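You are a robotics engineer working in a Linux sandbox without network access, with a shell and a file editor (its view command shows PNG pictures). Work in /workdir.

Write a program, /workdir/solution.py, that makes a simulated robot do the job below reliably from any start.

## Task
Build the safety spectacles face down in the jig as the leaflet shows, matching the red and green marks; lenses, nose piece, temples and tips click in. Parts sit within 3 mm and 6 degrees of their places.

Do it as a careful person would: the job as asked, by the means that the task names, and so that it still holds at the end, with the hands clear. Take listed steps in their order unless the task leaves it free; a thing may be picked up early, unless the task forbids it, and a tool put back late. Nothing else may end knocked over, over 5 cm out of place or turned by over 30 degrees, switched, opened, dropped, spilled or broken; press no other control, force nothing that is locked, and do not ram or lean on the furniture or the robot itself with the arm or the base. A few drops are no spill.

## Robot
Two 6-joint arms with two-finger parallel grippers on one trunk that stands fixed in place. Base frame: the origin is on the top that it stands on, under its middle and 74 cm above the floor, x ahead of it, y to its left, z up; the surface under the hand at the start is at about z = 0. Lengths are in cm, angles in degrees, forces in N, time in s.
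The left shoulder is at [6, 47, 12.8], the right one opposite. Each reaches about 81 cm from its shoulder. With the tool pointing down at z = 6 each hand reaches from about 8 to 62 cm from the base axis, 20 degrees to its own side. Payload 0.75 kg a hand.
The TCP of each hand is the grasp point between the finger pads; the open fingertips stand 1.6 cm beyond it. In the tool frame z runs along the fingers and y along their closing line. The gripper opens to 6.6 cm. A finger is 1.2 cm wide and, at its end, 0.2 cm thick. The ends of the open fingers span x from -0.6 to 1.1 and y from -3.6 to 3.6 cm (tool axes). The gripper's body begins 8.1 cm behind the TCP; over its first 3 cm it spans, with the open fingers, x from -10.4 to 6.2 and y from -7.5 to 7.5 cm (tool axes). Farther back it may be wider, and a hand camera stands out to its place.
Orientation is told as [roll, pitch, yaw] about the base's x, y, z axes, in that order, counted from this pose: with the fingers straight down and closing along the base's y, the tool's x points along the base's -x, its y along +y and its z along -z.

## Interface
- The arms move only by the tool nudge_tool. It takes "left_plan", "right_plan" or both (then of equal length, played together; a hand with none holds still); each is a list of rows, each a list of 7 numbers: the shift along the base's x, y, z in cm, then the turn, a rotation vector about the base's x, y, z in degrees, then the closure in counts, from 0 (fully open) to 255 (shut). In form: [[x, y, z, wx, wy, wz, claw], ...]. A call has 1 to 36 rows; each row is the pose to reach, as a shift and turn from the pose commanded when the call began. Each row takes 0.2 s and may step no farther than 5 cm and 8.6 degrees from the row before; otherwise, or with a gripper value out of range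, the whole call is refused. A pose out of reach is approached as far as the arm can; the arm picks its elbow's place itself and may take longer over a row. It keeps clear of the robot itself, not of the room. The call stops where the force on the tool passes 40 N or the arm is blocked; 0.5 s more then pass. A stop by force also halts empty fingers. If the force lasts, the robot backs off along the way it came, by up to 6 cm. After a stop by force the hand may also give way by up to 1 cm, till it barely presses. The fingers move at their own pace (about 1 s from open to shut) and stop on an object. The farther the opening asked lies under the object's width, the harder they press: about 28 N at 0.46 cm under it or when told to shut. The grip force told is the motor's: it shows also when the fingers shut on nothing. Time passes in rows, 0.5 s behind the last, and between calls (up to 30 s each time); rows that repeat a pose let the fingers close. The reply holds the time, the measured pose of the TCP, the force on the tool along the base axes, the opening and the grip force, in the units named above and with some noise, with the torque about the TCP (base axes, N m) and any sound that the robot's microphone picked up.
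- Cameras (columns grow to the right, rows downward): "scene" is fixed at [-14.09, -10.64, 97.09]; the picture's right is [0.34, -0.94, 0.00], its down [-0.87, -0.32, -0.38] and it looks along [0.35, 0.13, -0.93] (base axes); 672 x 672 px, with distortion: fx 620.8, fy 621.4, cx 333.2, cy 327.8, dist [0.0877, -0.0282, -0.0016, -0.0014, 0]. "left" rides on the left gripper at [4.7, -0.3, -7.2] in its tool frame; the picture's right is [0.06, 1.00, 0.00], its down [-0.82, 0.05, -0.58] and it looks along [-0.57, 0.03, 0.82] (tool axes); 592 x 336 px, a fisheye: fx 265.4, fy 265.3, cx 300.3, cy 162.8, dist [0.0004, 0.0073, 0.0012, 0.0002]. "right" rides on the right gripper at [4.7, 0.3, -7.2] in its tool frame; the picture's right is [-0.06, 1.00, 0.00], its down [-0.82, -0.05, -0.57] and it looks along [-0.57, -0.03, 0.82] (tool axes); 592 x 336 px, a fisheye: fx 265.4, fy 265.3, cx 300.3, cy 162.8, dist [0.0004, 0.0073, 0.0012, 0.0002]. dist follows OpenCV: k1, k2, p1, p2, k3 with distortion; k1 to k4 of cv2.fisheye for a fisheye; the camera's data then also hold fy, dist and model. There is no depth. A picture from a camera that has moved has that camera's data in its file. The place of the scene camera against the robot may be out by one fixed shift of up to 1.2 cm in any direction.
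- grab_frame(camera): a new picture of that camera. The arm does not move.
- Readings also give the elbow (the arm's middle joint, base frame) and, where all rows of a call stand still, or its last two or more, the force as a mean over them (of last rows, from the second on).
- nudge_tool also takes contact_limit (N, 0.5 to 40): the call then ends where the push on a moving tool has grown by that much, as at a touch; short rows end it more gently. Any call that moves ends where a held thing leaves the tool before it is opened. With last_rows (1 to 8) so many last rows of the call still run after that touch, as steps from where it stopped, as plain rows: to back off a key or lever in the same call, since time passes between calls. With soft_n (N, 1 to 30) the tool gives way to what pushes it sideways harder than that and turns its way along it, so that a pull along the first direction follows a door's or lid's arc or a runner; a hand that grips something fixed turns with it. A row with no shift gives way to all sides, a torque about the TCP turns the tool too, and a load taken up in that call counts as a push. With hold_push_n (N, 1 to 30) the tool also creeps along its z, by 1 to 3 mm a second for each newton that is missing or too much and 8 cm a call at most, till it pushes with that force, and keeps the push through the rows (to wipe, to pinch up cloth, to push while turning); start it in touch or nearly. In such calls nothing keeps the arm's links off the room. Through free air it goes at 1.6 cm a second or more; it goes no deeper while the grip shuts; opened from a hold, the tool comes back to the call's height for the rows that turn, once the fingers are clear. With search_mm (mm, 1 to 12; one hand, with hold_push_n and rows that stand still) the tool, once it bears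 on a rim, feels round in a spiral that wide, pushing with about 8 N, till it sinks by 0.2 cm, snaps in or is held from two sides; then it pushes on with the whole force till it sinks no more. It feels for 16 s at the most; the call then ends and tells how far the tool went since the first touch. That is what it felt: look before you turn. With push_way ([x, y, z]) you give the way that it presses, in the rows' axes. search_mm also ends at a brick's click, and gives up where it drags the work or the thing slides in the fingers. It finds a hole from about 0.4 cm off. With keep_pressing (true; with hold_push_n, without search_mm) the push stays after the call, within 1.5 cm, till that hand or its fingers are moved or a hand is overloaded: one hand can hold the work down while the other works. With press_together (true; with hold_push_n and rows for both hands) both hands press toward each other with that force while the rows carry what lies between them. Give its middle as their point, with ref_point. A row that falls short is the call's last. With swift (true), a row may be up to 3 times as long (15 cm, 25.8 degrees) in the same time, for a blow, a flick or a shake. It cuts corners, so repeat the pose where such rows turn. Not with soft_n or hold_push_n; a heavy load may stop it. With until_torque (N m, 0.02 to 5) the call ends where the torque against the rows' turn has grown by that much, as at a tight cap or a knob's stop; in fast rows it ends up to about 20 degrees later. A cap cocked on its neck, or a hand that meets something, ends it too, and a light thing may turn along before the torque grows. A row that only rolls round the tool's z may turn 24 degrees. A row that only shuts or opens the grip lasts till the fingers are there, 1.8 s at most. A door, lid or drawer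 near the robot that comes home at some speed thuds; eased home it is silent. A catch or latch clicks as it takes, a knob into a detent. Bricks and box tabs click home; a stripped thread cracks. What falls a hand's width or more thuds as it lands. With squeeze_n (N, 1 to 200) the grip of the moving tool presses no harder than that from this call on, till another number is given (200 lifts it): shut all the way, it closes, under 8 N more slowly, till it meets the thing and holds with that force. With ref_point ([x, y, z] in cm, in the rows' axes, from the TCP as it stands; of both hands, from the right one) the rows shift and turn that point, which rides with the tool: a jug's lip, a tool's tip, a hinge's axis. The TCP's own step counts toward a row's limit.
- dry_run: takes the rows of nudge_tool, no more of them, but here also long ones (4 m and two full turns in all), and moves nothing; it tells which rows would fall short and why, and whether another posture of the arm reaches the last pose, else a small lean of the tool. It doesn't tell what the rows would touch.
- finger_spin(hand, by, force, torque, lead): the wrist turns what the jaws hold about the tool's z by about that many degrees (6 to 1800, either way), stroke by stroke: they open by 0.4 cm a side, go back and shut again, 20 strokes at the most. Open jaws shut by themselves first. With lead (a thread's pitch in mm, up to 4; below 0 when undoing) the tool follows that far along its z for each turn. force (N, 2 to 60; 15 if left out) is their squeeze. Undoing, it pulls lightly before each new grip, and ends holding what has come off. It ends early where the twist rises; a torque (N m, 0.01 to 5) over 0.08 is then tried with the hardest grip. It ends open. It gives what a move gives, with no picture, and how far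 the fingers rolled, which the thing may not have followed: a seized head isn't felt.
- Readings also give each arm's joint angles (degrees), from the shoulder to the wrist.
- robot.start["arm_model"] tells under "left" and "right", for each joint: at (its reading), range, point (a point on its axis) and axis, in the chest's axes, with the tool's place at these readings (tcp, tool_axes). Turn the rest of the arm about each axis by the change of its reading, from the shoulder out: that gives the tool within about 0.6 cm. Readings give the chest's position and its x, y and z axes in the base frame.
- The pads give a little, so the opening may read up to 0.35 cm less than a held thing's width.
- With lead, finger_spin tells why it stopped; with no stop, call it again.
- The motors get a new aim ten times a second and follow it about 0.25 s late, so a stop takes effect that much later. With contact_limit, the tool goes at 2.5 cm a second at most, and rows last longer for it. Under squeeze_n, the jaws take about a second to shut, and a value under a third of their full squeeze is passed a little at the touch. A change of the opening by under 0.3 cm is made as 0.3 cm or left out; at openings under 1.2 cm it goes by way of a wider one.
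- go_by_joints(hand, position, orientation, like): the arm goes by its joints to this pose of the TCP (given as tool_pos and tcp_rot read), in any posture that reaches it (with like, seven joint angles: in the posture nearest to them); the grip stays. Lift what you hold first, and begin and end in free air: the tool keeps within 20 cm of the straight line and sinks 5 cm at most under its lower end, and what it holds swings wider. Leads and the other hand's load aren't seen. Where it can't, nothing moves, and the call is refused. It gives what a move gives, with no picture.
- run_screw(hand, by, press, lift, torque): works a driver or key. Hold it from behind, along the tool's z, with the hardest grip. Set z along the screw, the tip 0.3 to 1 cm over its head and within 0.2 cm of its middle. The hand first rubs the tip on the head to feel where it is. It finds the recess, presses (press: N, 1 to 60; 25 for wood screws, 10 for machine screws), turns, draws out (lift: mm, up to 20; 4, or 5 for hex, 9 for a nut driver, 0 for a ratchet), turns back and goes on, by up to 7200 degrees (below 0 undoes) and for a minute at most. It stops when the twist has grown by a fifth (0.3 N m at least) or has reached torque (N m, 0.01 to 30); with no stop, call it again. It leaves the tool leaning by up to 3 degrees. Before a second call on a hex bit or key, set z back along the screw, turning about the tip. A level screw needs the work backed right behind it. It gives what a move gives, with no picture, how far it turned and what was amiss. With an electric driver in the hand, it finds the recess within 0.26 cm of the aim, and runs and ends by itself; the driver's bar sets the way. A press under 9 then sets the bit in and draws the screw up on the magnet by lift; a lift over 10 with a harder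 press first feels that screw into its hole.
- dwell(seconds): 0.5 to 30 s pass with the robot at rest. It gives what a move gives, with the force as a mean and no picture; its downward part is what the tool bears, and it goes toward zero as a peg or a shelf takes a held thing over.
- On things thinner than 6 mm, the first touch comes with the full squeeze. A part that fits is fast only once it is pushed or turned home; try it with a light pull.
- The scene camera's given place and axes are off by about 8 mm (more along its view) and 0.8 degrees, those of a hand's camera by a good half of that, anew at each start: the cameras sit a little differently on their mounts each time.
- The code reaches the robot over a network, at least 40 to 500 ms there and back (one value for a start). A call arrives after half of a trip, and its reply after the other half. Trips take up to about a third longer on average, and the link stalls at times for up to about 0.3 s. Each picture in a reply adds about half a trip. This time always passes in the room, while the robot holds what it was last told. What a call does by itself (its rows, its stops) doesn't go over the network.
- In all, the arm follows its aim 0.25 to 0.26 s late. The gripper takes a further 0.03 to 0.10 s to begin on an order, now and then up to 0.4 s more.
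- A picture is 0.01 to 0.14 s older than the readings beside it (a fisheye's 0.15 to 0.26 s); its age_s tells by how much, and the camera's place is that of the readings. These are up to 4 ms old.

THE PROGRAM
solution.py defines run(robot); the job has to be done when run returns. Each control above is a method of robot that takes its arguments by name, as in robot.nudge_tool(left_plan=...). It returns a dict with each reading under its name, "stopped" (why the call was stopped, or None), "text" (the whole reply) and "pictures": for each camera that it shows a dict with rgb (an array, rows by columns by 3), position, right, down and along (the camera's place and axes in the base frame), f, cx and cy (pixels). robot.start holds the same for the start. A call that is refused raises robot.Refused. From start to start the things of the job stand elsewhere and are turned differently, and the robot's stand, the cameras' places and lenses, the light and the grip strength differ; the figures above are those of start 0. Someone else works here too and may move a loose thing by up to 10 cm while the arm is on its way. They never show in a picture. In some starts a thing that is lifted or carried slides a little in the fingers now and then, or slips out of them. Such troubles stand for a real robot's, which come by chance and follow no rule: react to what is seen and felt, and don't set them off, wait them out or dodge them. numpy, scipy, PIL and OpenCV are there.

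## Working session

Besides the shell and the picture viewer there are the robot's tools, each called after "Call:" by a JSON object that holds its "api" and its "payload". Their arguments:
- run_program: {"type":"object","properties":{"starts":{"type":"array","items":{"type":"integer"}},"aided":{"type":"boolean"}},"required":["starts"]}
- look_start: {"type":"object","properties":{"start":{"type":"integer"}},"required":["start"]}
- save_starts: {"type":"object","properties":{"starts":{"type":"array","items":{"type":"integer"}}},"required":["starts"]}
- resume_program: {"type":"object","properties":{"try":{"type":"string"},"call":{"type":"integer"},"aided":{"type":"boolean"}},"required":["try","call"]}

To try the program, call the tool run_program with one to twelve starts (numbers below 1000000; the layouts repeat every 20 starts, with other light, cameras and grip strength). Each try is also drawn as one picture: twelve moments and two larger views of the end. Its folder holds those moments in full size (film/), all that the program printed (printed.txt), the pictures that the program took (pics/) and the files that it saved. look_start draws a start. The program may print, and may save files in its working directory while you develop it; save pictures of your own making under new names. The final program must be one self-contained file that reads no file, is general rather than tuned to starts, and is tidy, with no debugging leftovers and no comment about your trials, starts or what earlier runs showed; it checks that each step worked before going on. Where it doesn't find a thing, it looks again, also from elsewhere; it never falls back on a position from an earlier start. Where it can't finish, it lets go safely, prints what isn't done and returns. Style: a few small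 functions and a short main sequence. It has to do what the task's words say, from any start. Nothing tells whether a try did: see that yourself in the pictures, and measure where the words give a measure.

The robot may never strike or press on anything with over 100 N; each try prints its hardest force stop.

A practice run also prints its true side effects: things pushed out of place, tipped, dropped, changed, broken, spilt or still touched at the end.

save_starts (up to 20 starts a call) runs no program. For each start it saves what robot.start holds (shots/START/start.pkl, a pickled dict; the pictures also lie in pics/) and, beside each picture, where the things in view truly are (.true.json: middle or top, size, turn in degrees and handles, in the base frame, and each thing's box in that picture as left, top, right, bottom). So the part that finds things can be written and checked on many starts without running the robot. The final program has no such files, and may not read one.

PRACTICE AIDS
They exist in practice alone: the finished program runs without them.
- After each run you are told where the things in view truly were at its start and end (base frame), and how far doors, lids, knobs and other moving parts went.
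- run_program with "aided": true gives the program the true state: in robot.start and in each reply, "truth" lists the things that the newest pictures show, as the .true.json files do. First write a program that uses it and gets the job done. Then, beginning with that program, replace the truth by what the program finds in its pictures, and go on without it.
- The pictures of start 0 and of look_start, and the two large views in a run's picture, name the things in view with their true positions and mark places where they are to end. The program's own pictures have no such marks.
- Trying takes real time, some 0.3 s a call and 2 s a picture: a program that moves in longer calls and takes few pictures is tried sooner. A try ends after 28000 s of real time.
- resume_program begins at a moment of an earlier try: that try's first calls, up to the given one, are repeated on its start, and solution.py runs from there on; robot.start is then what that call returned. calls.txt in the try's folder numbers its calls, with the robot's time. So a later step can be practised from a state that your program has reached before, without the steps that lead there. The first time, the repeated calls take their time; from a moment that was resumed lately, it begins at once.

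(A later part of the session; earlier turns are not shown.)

```bash
cd /workdir; ls src; for s in 2 5; do echo == $s; grep -v "sink True\|FINAL" runs/023_start$s/log.txt | cut -c1-175 | tail -n +7 | head -48; done
```

```text
1_math.py
2_shapes.py
3_view.py
4_world.py
5_find.py
6_arm.py
7_cell.py
8_skills.py
== 2
   0     0 MARK fra0
   7    26    look 6 l 0.7s ben:1.00 fra:0.98  |fra moved [ 0.61 -0.02 -0.01 -0.32  0.62 -0.37]
  11    30    look 7 l 0.4s ben:0.91 fra:0.97  |fra moved [ 0.05 -0.03 -0.02 -0.02 -0.17  0.05]
  17    37    go True 6 [ 0.02 -0.04  0.01  0.03  0.15  0.22] [ 2. -1.  0.]
  22    42    look 8 l 0.5s ben:1.00 fra:0.92  |fra moved [-0.   -0.03  0.05 -0.19  0.34  0.07] |ben moved [ 0.   -0.01  0.06 -0.02 -0.16 -0.03]
  22    42   take fra [-2.47 24.69  3.05  0.36  0.48 -0.1 ] inhand [ 0.06 -0.01  0.06 -0.33  0.34  0.15] grip left direct w1.26 open 2.7 [  1.   -0.    0.2   0.  -10.  -90. ]
  29    54    look 9 l 0.5s ben:1.00 fra:0.89 redshi:0.44 redtip:0.59 gretip:0.50  |fra moved [-0.   -0.   -0.    0.04  0.05 -0.01] |ben moved [-0.02  0.    0.05 -0.06 -0.    
  35    60    look 10 l 0.5s ben:1.00 fra:0.91 gretip:0.47  |fra moved [ 0.    0.    0.    0.02 -0.02 -0.02] |ben moved [ 0.01 -0.05 -0.    0.09  0.03  0.01]
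  39    65   sink False l w1.25 F [-4.  8.  0.] lead [ 0.33 -0.01 -0.77] [-0.05 -0.15  1.98 -0.43 -0.32 -0.14]
  48    73   sink False l w1.25 F [-1. -1.  4.] lead [-0.07  0.23 -1.56] [ 0.11  0.05  0.72 -0.12 -0.02 -0.15]
  53    79   let_go l w2.61 F [ 1. -1. -2.] lead [ 0.01 -0.13  0.51] fra [ 0.21 -0.17  1.19 -0.43 -0.21 -0.09]
  54    79    look 11 l 0.5s ben:0.98 fra:0.93 redtip:0.54 gretip:0.48  |fra moved [ 0.25  0.26 -0.65  0.4  -4.42  0.64]
  54    79 TROUBLE frame it is not in its seat
  54    79 END fra False [ 0.45  0.04  0.52  0.06 -4.56  0.55] frame [ 0.45  0.04  0.52  0.06 -4.56  0.55]
  54    79 MARK fra1
  62   105    look 12 r 0.4s ben:0.98 fra:0.89  |fra moved [ 0.29  0.   -0.12  0.24 -0.8  -0.31]
  68   111    look 13 r 0.3s ben:0.99 fra:0.89  |fra moved [ 0.03  0.03 -0.02  0.04 -0.73 -0.02]
  74   117    go True 6 [-0.04 -0.01  0.03 -0.07 -0.02 -0.28] [ 2.  2. -2.]
  79   122    look 14 r 0.3s ben:0.93 fra:0.88  |fra moved [ 0.01  0.09  0.   -0.04 -1.1  -0.19] |ben moved [-0.04  0.    0.03 -0.03  0.1  -0.04]
  79   122   take fra [ 0.59  0.08  4.39 -0.54 -8.05  0.82] inhand [ 0.05 -0.03 -0.03 -1.2  -0.18 -0.36] grip right direct w1.26 open 2.7 [  1.    0.    0.2   0.  -10.   90. ]
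  84   127    look 15 r 0.3s ben:0.93 fra:0.90  |fra moved [-0.    0.01 -0.01  0.04  0.01  0.01] |ben moved [-0.04 -0.04  0.05 -0.01  0.05  0.07]
  89   132    look 16 r 0.3s ben:0.96 fra:0.88  |fra moved [-0.    0.   -0.    0.02  0.02  0.02] |ben moved [ 0.01 -0.04 -0.1  -0.12  0.02 -0.01]
  98   141   sink False r w1.25 F [2. 5. 8.] lead [-0.11 -0.53 -1.39] [-0.01  0.13  0.28  0.37 -0.27  0.26]
 103   147   let_go r w2.61 F [-1. -0. -3.] lead [0.04 0.17 0.92] fra [ 0.05  0.12  0.26  0.37 -0.46  0.32]
 104   147    look 17 r 0.3s ben:0.96 fra:0.98  |fra moved [-0.06 -0.06 -0.15 -0.95  0.04  0.16]
 104   147 END fra True [-0.03  0.02  0.01 -0.72 -0.44  0.49] frame [-0.03  0.02  0.01 -0.72 -0.44  0.49]
 104   147 MARK redlen0
 110   166    look 18 l 0.6s ben:1.00 
 113   174    look 19 l 0.1s ben:1.00 
 113   174   recognise [36.99 27.15  2.53  1.15  6.25  4.04] 0.97 redlen [ 6.28 26.25 -0.39  0.71  0.44 -0.49]
 113   174    look 20 l 0.0s redlen:0.96 
 113   174   examine True redlen [ 6.28 26.25 -0.4   2.85  2.62  1.28] [36.95 27.21  2.55]
 117   188    look 21 l 0.6s ben:0.96 fra:0.97 redlen:0.98 gretip:0.01  |redlen moved [ 0.02 -0.07  0.06 -2.52 -1.08 -1.59]
 119   190    look 22 l 0.6s ben:0.92 fra:0.94 redlen:0.97 gretip:0.06  |redlen moved [ 0.02 -0.01 -0.06 -0.28 -0.35  0.1 ]
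 122   194    go True 3 [-0.   -0.03 -0.02  0.09  0.09 -0.05] [-4.  2.  1.]
 127   199    look 23 l 0.6s ben:0.92 fra:0.98 redlen:0.79 gretip:0.00  |redlen moved [-0.   -0.24  0.17  0.57 -0.16  0.07] |fra moved [-0.06 -0.04  0.08  0.14  0.12 -0.09]
 127   199   take redlen [ 7.21 25.95  3.36  1.31  0.09  0.42] inhand [ 0.32  0.01  0.05  0.25 -0.17 -0.02] grip left direct w3.89 open 5.3 [ -0.   -0.    0.3   0.  -15.  -90.
 132   210    look 24 l 0.6s ben:0.94 fra:0.95 redlen:0.88 gretip:0.53  |redlen moved [-0.   -0.02 -0.01 -0.19  0.01 -0.04] |fra moved [ 0.02  0.05 -0.07  0.4   0.35  0.11]
 134   212    look 25 l 0.5s ben:0.94 fra:0.94 redlen:0.84 gretip:0.51  |redlen moved [ 0.   -0.   -0.01 -0.12 -0.03  0.01] |fra moved [-0.01 -0.02  0.07  0.08  0.11 -0.04]
 139   218   sink False l w3.74 F [-4.  3.  8.] lead [ 0.31  0.31 -1.21] [-0.12 -0.26  0.38 -0.57  0.1  -0.04]
 144   224   let_go l w5.34 F [-0. -0. -2.] lead [ 0.11 -0.06  0.83] redlen [-0.85 -0.69  0.41 -1.06  0.58 -0.4 ] fra [-0.03 -0.04  0.01 -0.09  0.35  0.56]
 145   224    look 26 l 1.1s ben:0.98 fra:0.88 redlen:0.05 gretip:0.49  |fra moved [ 0.1  -0.    0.03  0.01  0.08 -0.81] |redlen moved [ 0.14  0.    0.03  0.02  0.09 -0.81]
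 145   224 TROUBLE red lens it is not in its seat
 145   224 END redlen False [-0.84 -0.7   0.41 -1.06  0.58 -0.4 ] frame [ 0.06 -0.05  0.01 -0.04  0.36 -0.22]
 145   224 MARK redlen1
 152   248    look 27 r 0.6s ben:0.98 fra:0.93 redlen:0.83  |redlen moved [ 0.73  0.53 -0.5  -3.88  4.45 -4.34]
 154   250    look 28 r 0.2s ben:0.98 fra:0.91 redlen:0.79  |redlen moved [-0.09 -0.14  0.23 -1.52  0.15 -0.68]
 159   255    go True 5 [-0.05  0.01  0.08  0.04 -0.09 -0.05] [ 1.  4. -1.]
== 5
   0     0 MARK fra0
   7    26    look 6 l 0.9s ben:0.98 fra:0.98  |fra moved [-0.51 -1.17  0.02 -2.1  -0.94 -0.86]
  10    28    look 7 l 0.4s ben:0.89 fra:0.92  |fra moved [ 0.11 -0.1  -0.03  0.07  0.05  0.15]
  14    32    go True 4 [-0.02  0.02 -0.03 -0.07  0.09 -0.44] [ 2.  0. -3.]
  19    36    look 8 l 0.4s ben:0.98 fra:0.89  |fra moved [ 0.   -0.01  0.13 -0.2   0.7   0.24] |ben moved [ 0.05  0.02  0.28 -0.06 -0.16  0.13]
  19    36   take fra [-3.03 24.78  3.24 -0.15  0.54  0.54] inhand [-0.08 -0.03  0.03 -0.82  0.18 -0.07] grip left direct w1.26 open 2.7 [  1.   -0.    0.2   0.  -10.  -90. ]
  23    45    look 9 l 0.6s ben:1.00 fra:0.85  |fra moved [0.   0.   0.   0.01 0.01 0.02] |ben moved [ 0.03 -0.14 -0.23 -0.44  0.26 -0.02]
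  27    48    look 10 l 0.5s ben:1.00 fra:0.87 redshi:0.46  |fra moved [ 0.    0.    0.   -0.    0.03 -0.  ] |ben moved [ 0.13  0.05 -0.02  0.14 -0.1  -0.03]
  37    56   sink False l w1.24 F [-3.  4. 14.] lead [ 0.33  0.42 -1.23] [-0.1  -0.08  0.04 -0.4  -0.13 -0.11]
  42    61   let_go l w2.64 F [-1. -0. -3.] lead [0.11 0.12 0.62] fra [ 0.12 -0.03  0.04 -0.61 -0.23  0.31]
  43    61    look 11 l 0.5s ben:1.00 fra:0.98  |fra moved [-0.02 -0.07  0.22  1.02  0.33 -0.29]
  43    61 END fra True [ 0.05 -0.06  0.04  0.42  0.29 -0.14] frame [ 0.05 -0.06  0.04  0.42  0.29 -0.14]
  43    61 MARK redlen0
  48    72    look 12 l 0.6s ben:1.00 
  51    80    look 13 l 0.1s ben:1.00 
  51    80   recognise [26.41 36.45  2.46 -0.    5.43  1.67] 0.96 redlen [ 5.86 26.39 -0.94 -0.43 -0.37  0.16]
  51    80    look 14 l 0.0s redlen:0.98 
  51    80   examine True redlen [ 5.79 25.55 -0.86  0.61  1.05  1.65] [26.44 37.43  2.52]
  55    95    look 15 l 0.7s ben:0.94 fra:0.96 redlen:0.98  |redlen moved [ 0.04 -0.03  0.06 -1.5  -0.33 -1.1 ]
  58    97    look 16 l 0.6s ben:0.93 fra:0.99 redlen:0.87  |redlen moved [ 0.04  0.04  0.12 -0.22 -0.1   0.61]
  62   101    go True 4 [-0.08 -0.06  0.02  0.08 -0.14  0.05] [-2.  0.  0.]
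  67   105    look 17 l 0.7s ben:0.93 fra:0.94 redlen:0.76  |redlen moved [-0.01 -0.03 -0.02  0.38 -0.37  1.4 ] |fra moved [-0.23  0.    0.22 -0.09  0.15 -0.41]
  67   105   take redlen [ 6.39 25.63  2.6  -0.31 -0.83  2.94] inhand [-0.03  0.02 -0.1   0.49 -0.53  1.3 ] grip left direct w3.89 open 5.3 [ -0.   -0.    0.3   0.  -15.  -90.
  71   117    look 18 l 0.6s ben:0.96 fra:0.89 redlen:0.83  |redlen moved [ 0.   -0.01 -0.01 -0.16  0.04  0.2 ] |fra moved [ 0.02 -0.09 -0.52 -0.01  0.14  0.27]
  76   120    look 19 l 0.6s ben:0.97 fra:0.89 redlen:0.83  |redlen moved [ 0.    0.   -0.   -0.03 -0.01  0.08] |fra moved [-0.02  0.11  0.17 -0.01 -0.18 -0.19]
  82   126   sink False l w3.77 F [-6.  8. 18.] lead [ 0.44  0.06 -0.96] [-0.14 -0.01  0.12 -0.29  0.16 -0.49]
  87   131   let_go l w5.27 F [-0. -0. -3.] lead [ 0.03 -0.03  0.66] redlen [-0.3  -0.07  0.11 -0.49  0.07 -0.57] fra [ 0.06 -0.05  0.04  0.25  0.31 -0.16]
  88   131    look 20 l 0.5s ben:0.97 fra:0.95 redlen:1.00  |fra moved [ 0.08  0.03  0.23 -0.02 -0.07 -0.08] |redlen moved [ 0.37  0.07  0.16  0.18 -0.05 -0.03]
  98   141    !! snap None
 102   144   press l w0.00 F [-0. -1. -3.] lead [-0.05  0.08  0.49] redlen [-0.01 -0.03  0.05 -0.3   0.1  -0.51]
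 103   144    look 21 l 0.5s ben:0.98 fra:0.91 redlen:0.99  |fra moved [ 0.01 -0.06  0.12 -0.05 -0.14  0.08] |redlen moved [ 0.   -0.02  0.07 -0.08  0.05  0.2 ]
 103   144 END redlen True [-0.01  0.01  0.   -0.32  0.28 -0.39] frame [ 0.06 -0.04  0.04  0.23  0.37 -0.22]
 103   144 MARK grelen0
 106   152    look 22 l 0.5s ben:0.97 fra:1.00 
 109   159    look 23 l 0.7s ben:0.96 fra:0.95 gretem:0.58 
 109   159   recognise [ 26.68  28.72   2.58 -18.84  14.8    6.46] 0.96 grelen [ 5.86 23.78 -0.79 -0.25 -0.35  0.24]
 109   159    look 24 l 0.0s grelen:1.00 
 109   159   examine True grelen [  6.04  25.15  -0.86 -23.03  11.11   2.43] [26.46 27.3   2.51]
 113   167    look 25 l 0.7s ben:0.86 fra:0.94 grelen:0.98 gretem:0.35 gretip:0.55  |grelen moved [-0.11 -0.   -0.23 -3.04 -1.19 -0.09]
 117   171    look 26 l 1.6s ben:0.69 fra:0.77 grelen:0.18  |grelen moved [ 0.06 -0.17  0.07 -0.28 -0.1   0.02]
 117   171   take TROUBLE it is not where it was
 117   171 TROUBLE green lens it is not where it was
 117   171 END grelen False [  6.03  25.1   -0.95 -26.23   9.55   2.7 ] frame [ 0.06 -0.04  0.05  0.27  0.3  -0.24]
 117   171 MARK grelen1
 123   196    look 27 l 0.5s ben:0.95 fra:0.97 
 125   202    look 28 l 0.6s ben:0.98 fra:0.93 gretem:0.00 
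 125   202   recognise [ 26.58  28.78   1.41  -2.44  22.35 -10.89] 0.90 grelen [  6.04  25.1   -0.96 -26.23   9.61   2.68]
 125   202    look 29 l 0.0s grelen:0.75 
```

```bash
cd /workdir && ls src dev runs | head -100 && cat src/1_math.py src/2_shapes.py src/3_view.py
```

```text
dev:
E.pkl
E2.pkl
ba.py
base.py
cam.py
dbg.py
e1.py
e2.py
e3.py
e4.py
e5.py
e6.py
e7.py
emb.py
f0.py
f1.py
f2.py
f3.py
g.pkl
g0.py
g1.py
g2.pkl
g3.pkl
g4.pkl
geo.py
kin.py
m0.py
m1.py
m2.py
m3.py
m4.py
m5.py
m6.py
m7.py
mk.sh
o1.py
o2.py
o3.py
o4.py
off.py
old
ov.py
p1.py
p2.py
p3.py
p4.py
p5.py
plot.py
reach.py
sheet.py
state.py
t1.py
t2.py
t3.py
vis.py
x0.py
x1.py
x2.py
z1.py
z2.py
z3.py
z4.py
z5.py
z6.py
z7.py

runs:
002_start0
003_start0
004_start0
005_start0
005_start20
006_start0
007_start0
007_start20
008_start0
008_start20
009_start0
010_start0
011_start0
012_start0
013_start0
014_start0
015_start0
016_start0
017_start0
018_start0
019_start0
020_start0
021_start1
021_start12
021_start13
021_start15
021_start2
021_start3
021_start5
021_start6
021_start7
022_start0
"""Builds the safety spectacles in the jig.

Solid models of the bench, the parts and the fingers are laid on the edges in the hand cameras' pictures.
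One Kalman filter holds their poses together with the arms' joint offsets and the cameras' mounts, and the
hands are steered by it. Lengths are in cm; poses are 4x4 matrices in the base frame unless said otherwise.
"""
from collections import namedtuple
from itertools import product

import cv2
import numpy as np
from scipy.linalg import expm
from scipy.ndimage import binary_dilation, binary_opening
from scipy.spatial import ConvexHull
from scipy.spatial.distance import cdist
from scipy.spatial.transform import Rotation


class Trouble(Exception):
    """A step did not work."""


def expect(holds, otherwise):
    if not holds:
        raise Trouble(otherwise)


# ---------------------------------------------------------------- poses

def pose(place=(0, 0, 0), turn=(0, 0, 0)):
    """A pose from a place and roll, pitch and yaw in degrees."""
    T = np.eye(4)
    T[:3, :3] = Rotation.from_euler('xyz', turn, degrees=True).as_matrix()
    T[:3, 3] = place
    return T


def pose_from_axes(place, axes):
    T = pose(place)
    T[:3, :3] = Rotation.from_matrix(np.transpose(axes)).as_matrix()
    return T


inv = np.linalg.inv
DOWN = pose(turn=(0, 180, 0))  # the tool's axes with the fingers straight down


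def raised(T, height):
    return pose((0, 0, height)) @ T


def apply(T, points):
    return np.asarray(points, float) @ T[:3, :3].T + T[:3, 3]


def screw(twist):
    """The motion along a twist (shift, turn in radians)."""
    x, y, z, a, b, c = twist
    return expm(np.array([[0, -c, b, x], [c, 0, -a, y], [-b, a, 0, z], [0, 0, 0, 0]]))


def adjoint(T):
    R = T[:3, :3]
    return np.block([[R, np.cross(T[:3, 3], R.T).T], [np.zeros((3, 3)), R]])


def gap(goal, T):
    """The shift and the rotation vector in degrees that take T to the goal."""
    return np.r_[goal[:3, 3] - T[:3, 3], Rotation.from_matrix(goal[:3, :3] @ T[:3, :3].T).as_rotvec(degrees=True)]


def lean(direction):
    """Degrees from straight up."""
    return np.degrees(np.arctan2(norm(direction[:2]), direction[2]))


def norm(v):
    return np.linalg.norm(v, axis=-1)


# ---------------------------------------------------------------- solid models

COLOURS = {  # what faces up, what faces sideways
    'table': ((75, 150, 128), (75, 150, 128)), 'white': ((222, 220, 215), (130, 130, 120)),
    'metal': ((215, 215, 228), (120, 125, 130)), 'pin': ((150, 150, 150), (130, 130, 128)),
    'red': ((215, 70, 70),) * 2, 'green': ((70, 165, 90),) * 2, 'blue': ((60, 85, 165), (45, 70, 150)),
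    'amber': ((205, 135, 10),) * 2, 'orange': ((200, 95, 20), (185, 85, 15)), 'grey': ((95, 98, 102),) * 2,
    'clear': ((160, 168, 168),) * 2, 'hole': ((35, 38, 50),) * 2, 'post': ((100, 100, 100),) * 2,
    'finger': ((25, 25, 25),) * 2, 'print': ((222, 220, 215), (130, 130, 120))}
MATERIALS = list(COLOURS)
SIDES = {'red': 1, 'green': -1}


def features(rgb):
    """Brightness and two hues, all little touched by exposure."""
    g = np.log(np.asarray(rgb, np.float32) + 25)
    return np.stack([g @ np.float32([.3, .55, .15]), g[..., 0] - g[..., 1], g[..., 2] - g[..., 1]], -1)


LOOKS = features([c for pair in COLOURS.values() for c in pair])


class Shape:
    """Convex solids, each (material, corners, spacing of the samples on its edges; 0 if it only hides things)."""

    def __init__(self, solids, berth=0):
        self.berth = berth  # how much wider the hands take it to be
        hulls = [ConvexHull(corners) for _, corners, _ in solids]
        faces = [h.equations[np.unique(h.equations.round(5), axis=0, return_index=True)[1]] for h in hulls]
        self.planes = np.tile([0., 0, 0, -1], (len(solids), max(map(len, faces)), 1))
        for planes, own in zip(self.planes, faces):
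            planes[:len(own)] = own
        self.materials = np.array([MATERIALS.index(s[0]) for s in solids])
        self.centres = np.array([(h.min_bound + h.max_bound) / 2 for h in hulls])
        self.radii = np.array([norm(h.points - c).max() for h, c in zip(hulls, self.centres)])
        wire = np.array([row[:3] for hull, radius in zip(hulls, self.radii) for row in self.samples(hull, .3 + radius / 15)])
        self.wire = np.vstack([wire[np.unique((wire / .3).round(), axis=0, return_index=True)[1]]] + [h.points for h in hulls])
        rows = np.reshape([[*row, material] for hull, solid, material in zip(hulls, solids, self.materials)
                           if solid[2] for row in self.samples(hull, solid[2])], (-1, 13))
        self.points, self.spans, self.normals = rows[:, :3], rows[:, 3:6], rows[:, 6:12].reshape(-1, 2, 3)
        self.edge_materials = rows[:, 12].astype(int)

    @staticmethod
    def samples(hull, spacing):
        """Points along the edges, each with its piece of edge and the normals of the faces that meet there."""
        normals = hull.equations[:, :3]
        for i, triangle in enumerate(hull.simplices):
            for k, j in enumerate(hull.neighbors[i]):
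                if j > i and normals[i] @ normals[j] < .9999:
                    a, b = hull.points[np.delete(triangle, k)]
                    n = max(1, round(norm(b - a) / spacing))
                    for m in range(n):
                        yield [*(a + (b - a) * (m + .5) / n), *((b - a) / n), *normals[i], *normals[j]]

    def fill(self, random):
        """Points spread through the shape, and their materials."""
        points = random.uniform(self.wire.min(0), self.wire.max(0), (12000, 3))
        materials = np.full(len(points), -1)
        for planes, material in zip(self.planes, self.materials):
            materials[(points @ planes[:, :3].T + planes[:, 3]).max(1) < 0] = material
        return points[materials >= 0][:1200], materials[materials >= 0][:1200]

    def cast(self, eye, rays, up):
        """For rays in the shape's frame: the distance to the first hit and the index of its looks."""
        centres = self.centres - eye
        along = rays @ centres.T
        ray, solid = np.nonzero(((centres ** 2).sum(1) - along ** 2 < self.radii ** 2) & (along > -self.radii))
        normals = self.planes[solid, :, :3]
        slope = np.einsum('pfk,pk->pf', normals, rays[ray]) + 1e-15
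        t = -(self.planes[..., :3] @ eye + self.planes[..., 3])[solid] / slope
        entries = np.where(slope < 0, t, -np.inf)
        face, entry = entries.argmax(1), entries.max(1)
        hit = np.nonzero((entry > 0) & (entry < np.where(slope > 0, t, np.inf).min(1)))[0]
        hit = hit[np.argsort(-entry[hit])]
        depth, label = np.full(len(rays), np.inf), np.zeros(len(rays), int)
        depth[ray[hit]] = entry[hit]
        label[ray[hit]] = 2 * self.materials[solid[hit]] + (normals[hit, face[hit]] @ up < .6)
        return depth, label


class Bulk:
    """Shapes at their poses, taken together to tell how near other things come."""

    def __init__(self, solids):
        most = max(shape.planes.shape[1] for shape, _ in solids)
        self.planes = np.vstack([np.pad(shape.planes, ((0, 0), (0, most - shape.planes.shape[1]), (0, 0)), 'edge') @ inv(T)
                                 - (0, 0, 0, shape.berth) for shape, T in solids])
        self.centres = np.vstack([apply(T, shape.centres) for shape, T in solids])
        self.radii = np.concatenate([shape.radii + shape.berth for shape, _ in solids])
        self.wire = np.vstack([apply(T, shape.wire) for shape, T in solids])

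    def distance(self, points, far):
        point, solid = np.nonzero(cdist(points, self.centres) < self.radii + far)
        return np.einsum('pfk,pk->pf', self.planes[solid], np.c_[points, np.ones(len(points))][point]).max(1).min(initial=far)

    def room(self, other, T, far=1.):
        """The gap to the other bulk at pose T, up to `far`."""
        return min(self.distance(apply(T, other.wire), far), other.distance(apply(inv(T), self.wire), far))


def box(xs, ys, zs, at=(0, 0)):
    return np.array([(x + at[0], y + at[1], z) for x in xs for y in ys for z in zs], float)


def slab(half_x, half_y, zs, at=(0, 0)):
    return box((-half_x, half_x), (-half_y, half_y), zs, at)


def prism(outline, zs):
    return np.array([(x, y, z) for x, y in outline for z in zs])


def plate(profile, half_y):
    return np.array([(x, y, z) for x, z in profile for y in (-half_y, half_y)])


def outline(radii, at=(0, 0), side=1):
    angles = np.linspace(0, 2 * np.pi, len(radii), endpoint=False)
    return np.c_[radii * np.cos(angles), side * np.sin(angles) * radii] + at


def disc(radius, zs, at):
    return prism(outline(np.full(14, radius), at), zs)


LENS_RADII = np.array([1.95, 2.06, 2.33, 2.62, 2.63, 2.54, 2.62, 2.59, 2.3, 2.02,
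                       1.94, 2., 2.05, 2.05, 2.07, 2.2, 2.56, 2.57, 2.32, 2.06])
RIM_Y, SOCKET_X, SOCKET_Y, BRIDGE_X = 3.7, 1., 7.21, .95


def bench_shape():
    """The table with the jig and the two trays beside it, about the middle of the jig's foot."""
    solids = [('table', slab(70, 90, (-9, -.02)), 0), ('metal', slab(4.96, 11, (-.01, .79)), .7),
              ('white', slab(3.77, 9.43, (.79, 3.01)), .5),
              ('white', slab(8.99, 9.5, (-.01, 1.4), (1, 25.02)), .7), ('white', slab(8, 10, (-.01, 1.43), (0, -25.02)), .7),
              ('hole', slab(.3, .3, (1.3, 1.432), (-3, -30.02)), .15)]
    for colour, side in SIDES.items():
        solids += [(colour, disc(.56, (2.9, 3.02), (-2.59, 8.52 * side)), .3),
                   ('post', disc(1., (1.4, 2.6), (6, 25.02 + 5 * side)), 0)]
        for x, y in ((2.69, 5), (-2.67, 5), (1.02, 8.17)):
            pin = np.vstack([disc(.295, (3, 3.49), (x, y * side)), disc(.2, (3.62,), (x, y * side))])
            solids.append(('pin', pin, .2))
    return Shape(solids)


def leaflet_shape():
    """About the middle of its front edge."""
    return Shape([('print', plate([(0, 0), (0, .6), (15.2, 26.5), (15.9, 26.2), (1, 0)], 21), 1)], 1.5)


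def stand_shape():
    """The robot's mast and the feet of its arms."""
    solids = [disc(5.5, (0, 3), (0, 0)), disc(3.5, (0, 60), (0, 0))]
    for y in (-47, 47):
        solids += [disc(11.5, (0, 2), (6, y)), disc(7, (0, 16), (6, y))]
    return Shape([('finger', solid, 0) for solid in solids])


def frame_shape():
    solids = [('blue', slab(.63, .9, (0, .59), (BRIDGE_X, 0)), .15), ('hole', slab(.3, .3, (.3, .592), (BRIDGE_X, 0)), .1)]
    for colour, side in SIDES.items():
        socket = (SOCKET_X, SOCKET_Y * side)
        solids += [('blue', slab(.78, .595, (0, 1.095), socket), .15), ('hole', slab(.37, .2, (.5, 1.097), socket), .1),
                   (colour, disc(.19, (1.09, 1.105), (1.58, SOCKET_Y * side)), .1),
                   ('blue', slab(.68, .2, (0, .5), (SOCKET_X, 6.5 * side)), 0)]
        outer, wall, ledge = (outline(LENS_RADII + more, (0, RIM_Y * side), side) for more in (.45, .1, -.15))
        for k in range(len(outer)):
            solids += [('blue', prism([outer[k - 1], outer[k], wall[k - 1], wall[k]], (0, .55)), .3),
                       ('blue', prism([ledge[k - 1], ledge[k], wall[k - 1], wall[k]], (0, .22)), .3)]
    return Shape(solids)


def lens_shape(colour):
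    side = SIDES[colour]
    return Shape([('amber', prism(outline(LENS_RADII, side=side), (.05, .44)), .3),
                  (colour, disc(.41, (.3, .45), (.2, .63 * side)), .2)])


def nose_shape():
    """About the middle of the block's underside, with the peg below it."""
    prong = plate([(0, -.05), (0, .9), (-1.09, 1.33), (-1.92, .81), (-1.85, -.07)], .18)
    prong = apply(pose((-.54, .57, 0), (0, 0, -19)), prong)
    return Shape([('grey', slab(.57, .76, (0, .9)), .1), ('grey', slab(.26, .26, (-.52, 0)), .1),
                  ('grey', prong, .1), ('grey', prong * [1, -1, 1], .1)])


def temple_shape(colour):
    return Shape([('pin', slab(.32, .15, (0, .8)), .1), ('blue', slab(.44, .195, (.8, 4.43)), .2),
                  (colour, slab(.44, .195, (4.43, 5.63)), .15),
                  ('blue', np.vstack([slab(.44, .195, (5.63,)), slab(.27, .14, (11.2,))]), .2)])


def shield_shape():
    wing = [(-.63, .33), (-.63, 3.62), (-1.58, 3.51), (-2.8, 2.6), (-3.39, 1.19), (-3.39, .33)]
    return Shape([('clear', slab(.63, .39, (0, 2.16)), .15), ('clear', plate(wing, .12), .15)])


def tip_shape():
    bend = [(-.505, 2.59), (.505, 2.59), (-1.45, 5.24), (-1.99, 5.26), (-2.28, 4.9), (-2.25, 4.56)]
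    return Shape([('orange', slab(.505, .305, (0, 2.59)), .15), ('orange', plate(bend, .305), .15)])


def finger_shape(side):
    """In the tool frame, with the gripper shut."""
    end, waist = box((-.18, .83), (-.01, .11), (1.7,)), box((-1.7, 1.68), (.42, 1.92), (-2.5,))
    waist[:, 0] += (waist[:, 0] > 0) * (waist[:, 1] < 1) * .4
    root = box((-3, 3.2), (.5, 3.2), (-4.6, -6.5))
    return Shape([('finger', np.vstack([end, waist]) * [1, side, 1], .25), ('finger', np.vstack([waist, root]) * [1, side, 1], 0)])


def gripper_shape():
    """What lies behind the fingers: camera, rail, a second camera's bracket and the wrist."""
    return Shape([('finger', solid, 0) for solid in (
        box((3, 6.2), (-1.7, 1.7), (-9.5, -5.9)), box((-3.5, 3.5), (-7.5, 7.5), (-11.1, -8.1)),
        box((-3.3, 3.3), (-3.3, 3.3), (-8.1, -6.5)), box((-12, 0), (-3, 3), (-16, -8.1)), slab(4.2, 4.2, (-24, -11)))])

# ---------------------------------------------------------------- pictures

class View:
    """One picture with its lens model; T is the camera's pose as the robot tells it."""

    def __init__(self, picture):
        self.f = np.array([picture['f'], picture.get('fy', picture['f'])], float)
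        self.centre = np.array([picture['cx'], picture['cy']], float)
        self.dist = np.array(picture.get('dist', np.zeros(5)), float)
        self.fisheye = picture.get('model') == 'fisheye'
        self.T = pose_from_axes(picture['position'], [picture['right'], picture['down'], picture['along']])
        self.rgb = cv2.GaussianBlur(np.asarray(picture['rgb'], np.float32), (0, 0), .6)
        self.size = np.array(self.rgb.shape[1::-1])

    def stretch(self, r):
        """How far out in the picture a ray lies, against how far out it would without distortion."""
        k = self.dist
        return np.polyval([*k[3::-1], 1] if self.fisheye else [k[4], k[1], k[0], 1], np.minimum(r, 1.5) ** 2)

    def project(self, points):
        """The pixels of points in the camera's frame."""
        r, z = norm(points[..., :2]) + 1e-12, points[..., 2]
        out = np.arctan2(r, z) if self.fisheye else r / np.maximum(z, 1e-3)
        return points[..., :2] * (out * self.stretch(out) / r)[..., None] * self.f + self.centre

    def rays(self, pixels):
        flat = (pixels - self.centre) / self.f
        seen = out = norm(flat) + 1e-12
        for _ in range(6):
            out = seen / self.stretch(out)
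        angle = out if self.fisheye else np.arctan(out)
        return np.c_[flat * (np.sin(angle) / seen)[:, None], np.cos(angle)]

    def shows(self, pixels):
        inside = ((pixels > 4) & (pixels < self.size - 5)).all(-1)
        return inside & (norm(pixels - self.centre) < 285) if self.fisheye else inside

    def cast(self, scene, eye, pixels):
        """Depth and looks of what the scene, a list of (shape, pose), shows at these pixels."""
        rays = self.rays(pixels) @ eye[:3, :3].T
        depth, label = np.full(len(rays), np.inf), np.zeros(len(rays), int)
        for shape, T in scene:
            own_depth, own_label = shape.cast(apply(inv(T), eye[:3, 3]), rays @ T[:3, :3], T[2, :3])
            label = np.where(own_depth < depth, own_label, label)
            depth = np.minimum(depth, own_depth)
        return depth, label

    def edges(self, shape, T, scene, eye):
        """The samples on the shape's edges that should show: point, normal in the picture, change of looks, weight."""
        facing = np.einsum('nsk,nk->ns', shape.normals, apply(inv(T), eye[:3, 3]) - shape.points) > 0
        up = shape.normals @ T[2, :3] > .6
        i = np.nonzero((facing[:, 0] != facing[:, 1]) | (facing.all(1) & (up[:, 0] != up[:, 1])))[0]
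        to_camera = inv(eye) @ T
        i = i[self.shows(self.project(apply(to_camera, shape.points[i])))]
        points, spans = apply(to_camera, shape.points[i]), shape.spans[i] @ to_camera[:3, :3].T
        pixels = self.project(points)
        along = self.project(points + spans / 2) - self.project(points - spans / 2)
        length = norm(along) + 1e-12
        across = along[:, ::-1] * [-1, 1] / length[:, None]
        probes = np.vstack([pixels + s * across for s in (-.05, .05, -1.6, 1.6)])
        depth, label = (a.reshape(4, -1) for a in self.cast(scene, eye, probes))
        change = LOOKS[label[1]] - LOOKS[label[0]]
        own = label // 2 == shape.edge_materials[i]
        good = own[:2].any(0) & (depth[:2].min(0) > norm(points) - .12) & (norm(change) > .24)
        good &= (norm(LOOKS[label[:2]] - LOOKS[label[2:]]) < .2).all(0)
        good &= (own | (label // 2 != MATERIALS.index('finger'))).all(0)
        good &= ~((shape.points[i, 2] == -.01) & (shape.spans[i, 2] == 0))  # a foot's edge lies in its own shadow
        return shape.points[i][good], across[good], change[good], np.minimum(length[good] / 5, 1)

    def locate(self, pixels, across, change, reach):
        """How far along each normal the picture shows that change of looks, and how clearly (0 to 1)."""
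        offsets = np.arange(-2 * round(reach) - 2, 2 * round(reach) + 3) / 2
        profile = 0
        for aside in (-.8, 0, .8):
            at = (pixels + aside * across[:, ::-1] * [1, -1])[:, None] + offsets[:, None] * across[:, None]
            profile = profile + cv2.remap(self.rgb, at.astype(np.float32), None, cv2.INTER_LINEAR,
                                          borderMode=cv2.BORDER_REPLICATE) / 3
        looks, offsets, n = features(profile), offsets[1:-1], np.arange(len(pixels))
        match = np.einsum('nsk,nk->ns', looks[:, 2:] - looks[:, :-2], change) / (change ** 2).sum(1)[:, None]
        peak = (match[:, 1:-1] >= match[:, :-2]) & (match[:, 1:-1] > match[:, 2:])
        score = peak * np.minimum(match[:, 1:-1], .3) * np.exp(-.5 * (offsets[1:-1] / (reach + .5)) ** 2)
        k = score.argmax(1) + 1
        clear = (score.max(1) > 0) * (match[n, k] > .07) * np.minimum(match[n, k] / .2, 1)
        slope = profile[:, 2:] - profile[:, :-2]
        steepness = np.einsum('nsk,nk->ns', slope, slope[n, k])
        near = np.clip(k[:, None] + np.arange(-2, 3), 1, len(offsets) - 2)
        k = near[n, steepness[n[:, None], near].argmax(1)]
        before, middle, after = (steepness[n, k + d] for d in (-1, 0, 1))
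        return offsets[k] + np.clip((before - after) / np.minimum(before - 2 * middle + after, -1e-9) / 4, -.5, .5), clear

    def contrast(self, pixels, across, change, blur):
        """For each set of pixels, how well the blurred picture shows the changes of looks there (1: fully)."""
        looks = cv2.GaussianBlur(features(self.rgb), (0, 0), blur)
        ahead, behind = (cv2.remap(looks, (pixels + s * blur * across).astype(np.float32), None, cv2.INTER_NEAREST)
                         for s in (1, -1))
        match = np.einsum('tnk,nk->tn', ahead - behind, change) / (change ** 2).sum(1) / .68
        return (match.clip(-.3, 1) * self.shows(pixels)).mean(1)
```

```bash
cd /workdir && cat src/4_world.py src/5_find.py
```

```text
# ---------------------------------------------------------------- where things are

class Body:
    """Something with a pose T; its error is a twist in the base frame, held at `slot` in the world's state."""

    def __init__(self, world, name, T, shape=None):
        self.name, self.T, self.shape = name, T, shape
        self.slot = slice(len(world.cov), len(world.cov) + 6)
        self.base = None  # what it rides on
        self.tracked = True  # whether pictures are searched for its edges
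        self.match = None  # the share of its edges that the last picture bore out
        world.cov = np.pad(world.cov, (0, 6))
        world.bodies.append(self)

    def correct(self, twist):
        self.T = screw(twist) @ self.T

    def solids(self):
        return [(self.shape, self.T)] if self.shape else []


class World:
    def __init__(self):
        self.bodies, self.cov = [], np.zeros((0, 0))
        self.random = np.random.default_rng(0)

    def riders(self, body):
        """The body and all that moves with it."""
        return [body] + [r for b in self.bodies if b.base is body for r in self.riders(b)]

    def put(self, body, base, T):
        """Starts the body anew at pose T, as well known as its base."""
        body.base, body.T = base, T
        self.cov[body.slot] = self.cov[base.slot]
        self.cov[:, body.slot] = self.cov[:, base.slot]
        return body

    def loosen(self, body, shift, turn, about=None):
        """Admits that the body may have moved by about so much (cm, degrees) in the frame `about`, or its own."""
        spread = np.r_[np.broadcast_to(shift, 3), np.radians(np.broadcast_to(turn, 3))]
        effect = np.zeros((len(self.cov), 6))
        for rider in self.riders(body):
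            effect[rider.slot] = adjoint(body.T if about is None else about) * spread
        self.cov += effect @ effect.T

    def move(self, body, step, cause=None, effect=None):
        """Moves the body and its riders; `effect` tells how the error of `cause` shows in that step."""
        change = np.eye(len(self.cov))
        for rider in self.riders(body):
            rider.T = step @ rider.T
            change[rider.slot, rider.slot] = adjoint(step)
            if cause:
                change[rider.slot, cause.slot] = effect
        self.cov = change @ self.cov @ change.T

    def scene(self):
        return [solid for body in self.bodies for solid in body.solids()]

    def obstacles(self, but):
        return Bulk([(body.shape, body.T) for body in self.bodies if body.shape and body not in self.riders(but)])

    def sight(self, view, camera, body):
        """The body's visible edge samples, with how they move in the picture with the state; None if too few."""
        parts = [(apply(T, edges[0]), *edges[1:]) for shape, T in body.solids()
                 for edges in [view.edges(shape, T, self.scene(), camera.T)]]
        if sum(len(p[0]) for p in parts) < 8:
            return None
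        points, across, change, weight = map(np.concatenate, zip(*parts))
        to_camera = inv(camera.T)
        pixels = view.project(apply(to_camera, points))
        pull = np.array([((view.project(apply(to_camera, points + d)) - pixels) * across).sum(1)
                         for d in np.eye(3) * 1e-4]).T * 1e4
        slope = np.zeros((len(points), len(self.cov)))
        slope[:, body.slot] = np.c_[pull, np.cross(points, pull)]
        slope[:, camera.slot] -= slope[:, body.slot]
        return points, pixels, across, change, weight, slope

    def spread(self, slope):
        """How many pixels the less certain samples may be off."""
        return np.percentile(np.einsum('ni,ni->n', slope @ self.cov, slope), 80) ** .5

    def posterior(self, slope, weight):
        return np.linalg.solve(np.eye(len(self.cov)) + self.cov @ (slope.T * weight) @ slope, self.cov)

    def correct(self, errors):
        for body in self.bodies:
            body.correct(errors[body.slot])

    def search(self, view, camera, body):
        """Draws poses for a body whose place in the picture is too uncertain to follow its edges, and keeps the best."""
        points, pixels, across, change, weight, slope = self.sight(view, camera, body)
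        few = self.random.permutation(len(points))[:150]
        pick = np.eye(len(self.cov))[body.slot] - np.eye(len(self.cov))[camera.slot]
        prior = pick @ self.cov @ pick.T
        middle, blur = points.mean(0), np.clip(self.spread(slope) / 4, 2, 8)
        twists = self.random.multivariate_normal(np.zeros(6), prior * 1.5, 4000, check_valid='ignore')
        for _ in range(4):
            turns = Rotation.from_rotvec(twists[:, 3:]).as_matrix()
            moved = (points[few] - middle) @ turns.transpose(0, 2, 1) + (
                middle + twists[:, :3] + np.cross(twists[:, 3:], middle))[:, None]
            score = view.contrast(view.project(apply(inv(camera.T), moved)), across[few], change[few], blur)
            best = twists[np.argsort(-score)[:25]]
            scatter = .3 * np.cov(best.T) + prior * (blur / self.spread(slope) / 2) ** 2
            twists = np.repeat(best, 40, 0) + self.random.multivariate_normal(np.zeros(6), scatter, 1000, check_valid='ignore')
            blur = max(2, blur * .65)
        self.correct(self.cov @ pick.T @ np.linalg.solve(prior + 1e-12 * np.eye(6), best[0]))
        self.cov = self.posterior(slope, np.full(len(points), 1.5 / len(points)))

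    def fit(self, view, camera, bodies):
        """Corrects all poses by how the edges of these bodies lie in the picture."""
        for body in bodies:
            body.match = None
        for body in bodies:
            sight = self.sight(view, camera, body)
            if sight and self.spread(sight[-1]) > 5:
                self.search(view, camera, body)
        total, reach = np.zeros(len(self.cov)), {}
        for narrowing in (1, .6, .3, 0):
            rows = []
            for body in bodies:
                if sight := self.sight(view, camera, body):
                    _, pixels, across, change, weight, slope = sight
                    wide = max(2, narrowing * reach.setdefault(body, np.clip(2 + 2.5 * self.spread(slope), 3, 12)))
                    miss, clear = view.locate(pixels, across, change, wide)
                    body.match = np.average((abs(miss) < 1) & (clear > 0), weights=weight)
                    belief = 1 if narrowing else np.clip((body.match - .4) / .3, 0, 1)
                    rows.append((slope, miss, weight * clear * belief, np.full(len(miss), wide / 4)))
            if not rows:
                return
            slope, miss, weight, scale = map(np.concatenate, zip(*rows))
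            step = np.zeros(len(total))
            for softening in (3, 1.5, 1):
                trust = weight / (1 + ((miss - slope @ step) / scale / softening) ** 2)
                cov = self.posterior(slope, trust)
                step = cov @ (slope.T * trust) @ (miss + slope @ total) - total
            self.correct(step)
            total += step
        self.cov = (cov + cov.T) / 2

    def remember(self):
        return self.cov.copy(), [dict(vars(body)) for body in self.bodies]

    def recall(self, memory):
        self.cov = memory[0].copy()
        for body, state in zip(self.bodies, memory[1]):
            vars(body).update(state)

    def observe(self, view, camera, bodies, doubts):
        """Fits the picture. Where a body in doubt is not borne out, it tries again with that body loosened."""
        before = self.remember()
        self.fit(view, camera, bodies)
        for body, looseness in doubts:
            if body.match is not None and body.match < .72:
                first, match = self.remember(), body.match
                self.recall(before)
                self.loosen(body, *looseness)
                loosened = self.remember()
                self.fit(view, camera, bodies)
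                if (body.match or 0) > max(.65, match + .15):
                    before = loosened
                else:
                    self.recall(first)



# ---------------------------------------------------------------- loose parts

RANGES = {  # of the features, once a picture is balanced on the table's mat
    'blue': ((0, -1, .22), (6, .1, 2)), 'amber': ((4.3, .05, -3), (6, 1, -.45)), 'orange': ((4.2, .2, -2), (6, 1, -.3)),
    'grey': ((0, -.26, -.25), (5.15, .12, .22)), 'clear': ((5, -.38, -.15), (5.5, .1, .15)),
    'red': ((4.3, .3, -.4), (6, 2, .4)), 'green': ((4.4, -2, -1), (6, -.2, .1))}
ALIKE = {'blue': ['blue'], 'amber': ['amber', 'orange'], 'orange': ['amber', 'orange', 'red'],
         'grey': ['grey', 'finger', 'post', 'pin', 'hole'], 'clear': ['clear', 'metal', 'post', 'pin']}


class Patch:
    """A patch of a part's colour in a picture, as a coarse map that outlines can be tried on."""
    CELLS = 44

    def __init__(self, view, eye, place, radius, own, marked, hidden):
        self.view, self.eye, self.place = view, eye, place
        self.pixel = np.argwhere(own).mean(0)[::-1]
        self.area = own.sum() * (norm(place - eye[:3, 3]) / view.f[0]) ** 2
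        self.cell = 2.5 * radius * view.f[0] / norm(place - eye[:3, 3]) / self.CELLS
        side = int(self.CELLS * self.cell) + 1
        self.own, self.marked, self.hidden = (
            cv2.resize(cv2.getRectSubPix(np.float32(m), (side, side), self.pixel), (self.CELLS,) * 2,
                       interpolation=cv2.INTER_AREA).ravel() for m in (own, marked, hidden))
        self.cell = side / self.CELLS

    def ray(self, offset=0):
        return self.eye[:3, :3] @ self.view.rays(self.pixel[None] + offset * self.cell)[0]

    def agreement(self, points, marks, offsets):
        """For each set of points, laid on the patch with that offset: how well it covers just the patch (1: fully)."""
        pixels = self.view.project(apply(inv(self.eye), points))
        cells = (pixels - pixels.mean(1, keepdims=True)) / self.cell + offsets[:, None] + self.CELLS / 2
        cells = cells.astype(int).clip(0, self.CELLS - 1) @ [1, self.CELLS]
        covered = np.zeros((len(points), self.CELLS ** 2), np.float32)
        np.put_along_axis(covered, cells, 1, 1)
        cover = covered @ (self.own - (1 - self.own) * (1 - self.hidden)) / self.own.sum()
        return cover + .1 * self.marked[cells[:, marks]].sum(1) / max(1, marks.sum())


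def patches(world, view, camera, part):
    """What the picture shows in the part's colours and of about its size, and no known thing accounts for."""
    pixels = np.indices(view.size)[:, ::2, ::2].T
    depth, label = (cv2.resize(np.float32(a).reshape(pixels.shape[:2]), view.size, interpolation=cv2.INTER_NEAREST)
                    for a in view.cast(world.scene(), camera.T, pixels.reshape(-1, 2)))
    taken = np.isin(label // 2, [MATERIALS.index(m) for m in ALIKE[part.kind.material] + ['print']])
    taken = binary_dilation(taken | (label % 2 == 1) & (part.kind.material in ('grey', 'clear')), iterations=2)
    looks = features(view.rgb)
    mat = looks[(label == 0) & (depth < np.inf) & (looks[..., 1] < -.3)]
    looks += LOOKS[0] - (np.median(mat, 0) if len(mat) else LOOKS[0])
    shown = {material: cv2.inRange(looks, *limits) > 0 for material, limits in RANGES.items()}
    mask = binary_opening(shown[part.kind.material] & ~taken, np.ones((2, 2)))
    count, blobs = cv2.connectedComponents(np.uint8(binary_dilation(mask, iterations=2)))
    for own in (mask & (blobs == k) for k in range(1, count)):
        if part.kind is LENS:
            own = cv2.fillConvexPoly(np.uint8(own), cv2.convexHull(np.argwhere(own)[:, ::-1]), 1) > 0
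        far = min(np.median(depth[own]), 1e3) - .7
        place = apply(camera.T, far * view.rays(np.argwhere(own).mean(0)[None, ::-1])[0])
        marks = {colour: own & shown[colour] for colour in SIDES}
        if part.kind is LENS and max(marks, key=lambda colour: marks[colour].sum()) != part.colour:
            continue
        if part.kind.areas[0] < own.sum() * (far / view.f[0]) ** 2 < part.kind.areas[1] and (abs(place - (26, 0, 0)) < (32, 56, 6)).all():
            yield Patch(view, camera.T, place, part.radius, own, shown.get(part.colour, own),
                        (depth < far - part.radius / 2) | taken)


def crossing(eyes, rays):
    """The point of the last ray that lies nearest to the others."""
    across = np.eye(3) - rays[:, :, None] * rays[:, None]
    point = np.linalg.solve(across.sum(0), np.einsum('nij,nj->i', across, eyes))
    return eyes[-1] + rays[-1] * (rays[-1] @ (point - eyes[-1]))


def recognise(part, seen, random):
    """The pose in which the part's outline best covers the patches seen of it, and how well."""
    points, materials = part.model.fill(random)
    middle, marks = points.mean(0), np.isin(materials, [MATERIALS.index(m) for m in SIDES])
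    eyes = np.array([patch.eye[:3, 3] for patch in seen])
    place = crossing(eyes, np.array([patch.ray() for patch in seen]))

    def rate(turns, offsets):
        moved = (points - middle) @ turns.as_matrix().transpose(0, 2, 1) + place
        return (np.mean([patch.agreement(moved, marks, offsets[:, i]) for i, patch in enumerate(seen)], 0)
                + .02 * turns.as_matrix()[:, 2, 2])

    turns, offsets = Rotation.random(3000, random), np.zeros((3000, len(seen), 2))
    best = np.argsort(-rate(turns, offsets))[:60]
    for spread in (1, .7, .5, .35, .25, .15):
        fresh = np.arange(len(best) * 16) % 16 > 0
        turns, offsets = turns[np.repeat(best, 16)], offsets[np.repeat(best, 16)]
        turns = Rotation.from_rotvec(random.normal(0, .14 * spread, (len(fresh), 3)) * fresh[:, None]) * turns
        offsets = offsets + random.normal(0, spread, offsets.shape) * fresh[:, None, None]
        scores = rate(turns, offsets)
        best = scores.reshape(-1, 16).argmax(1) + np.arange(0, len(fresh), 16)
        best = best[np.argsort(-scores[best])[:int(.7 * len(best))]]
    T = pose(crossing(eyes, np.array([patch.ray(offset) for patch, offset in zip(seen, offsets[best[0]])])))
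    T[:3, :3] = turns[best[0]].as_matrix()
    return T @ pose(-middle), scores[best[0]]
```

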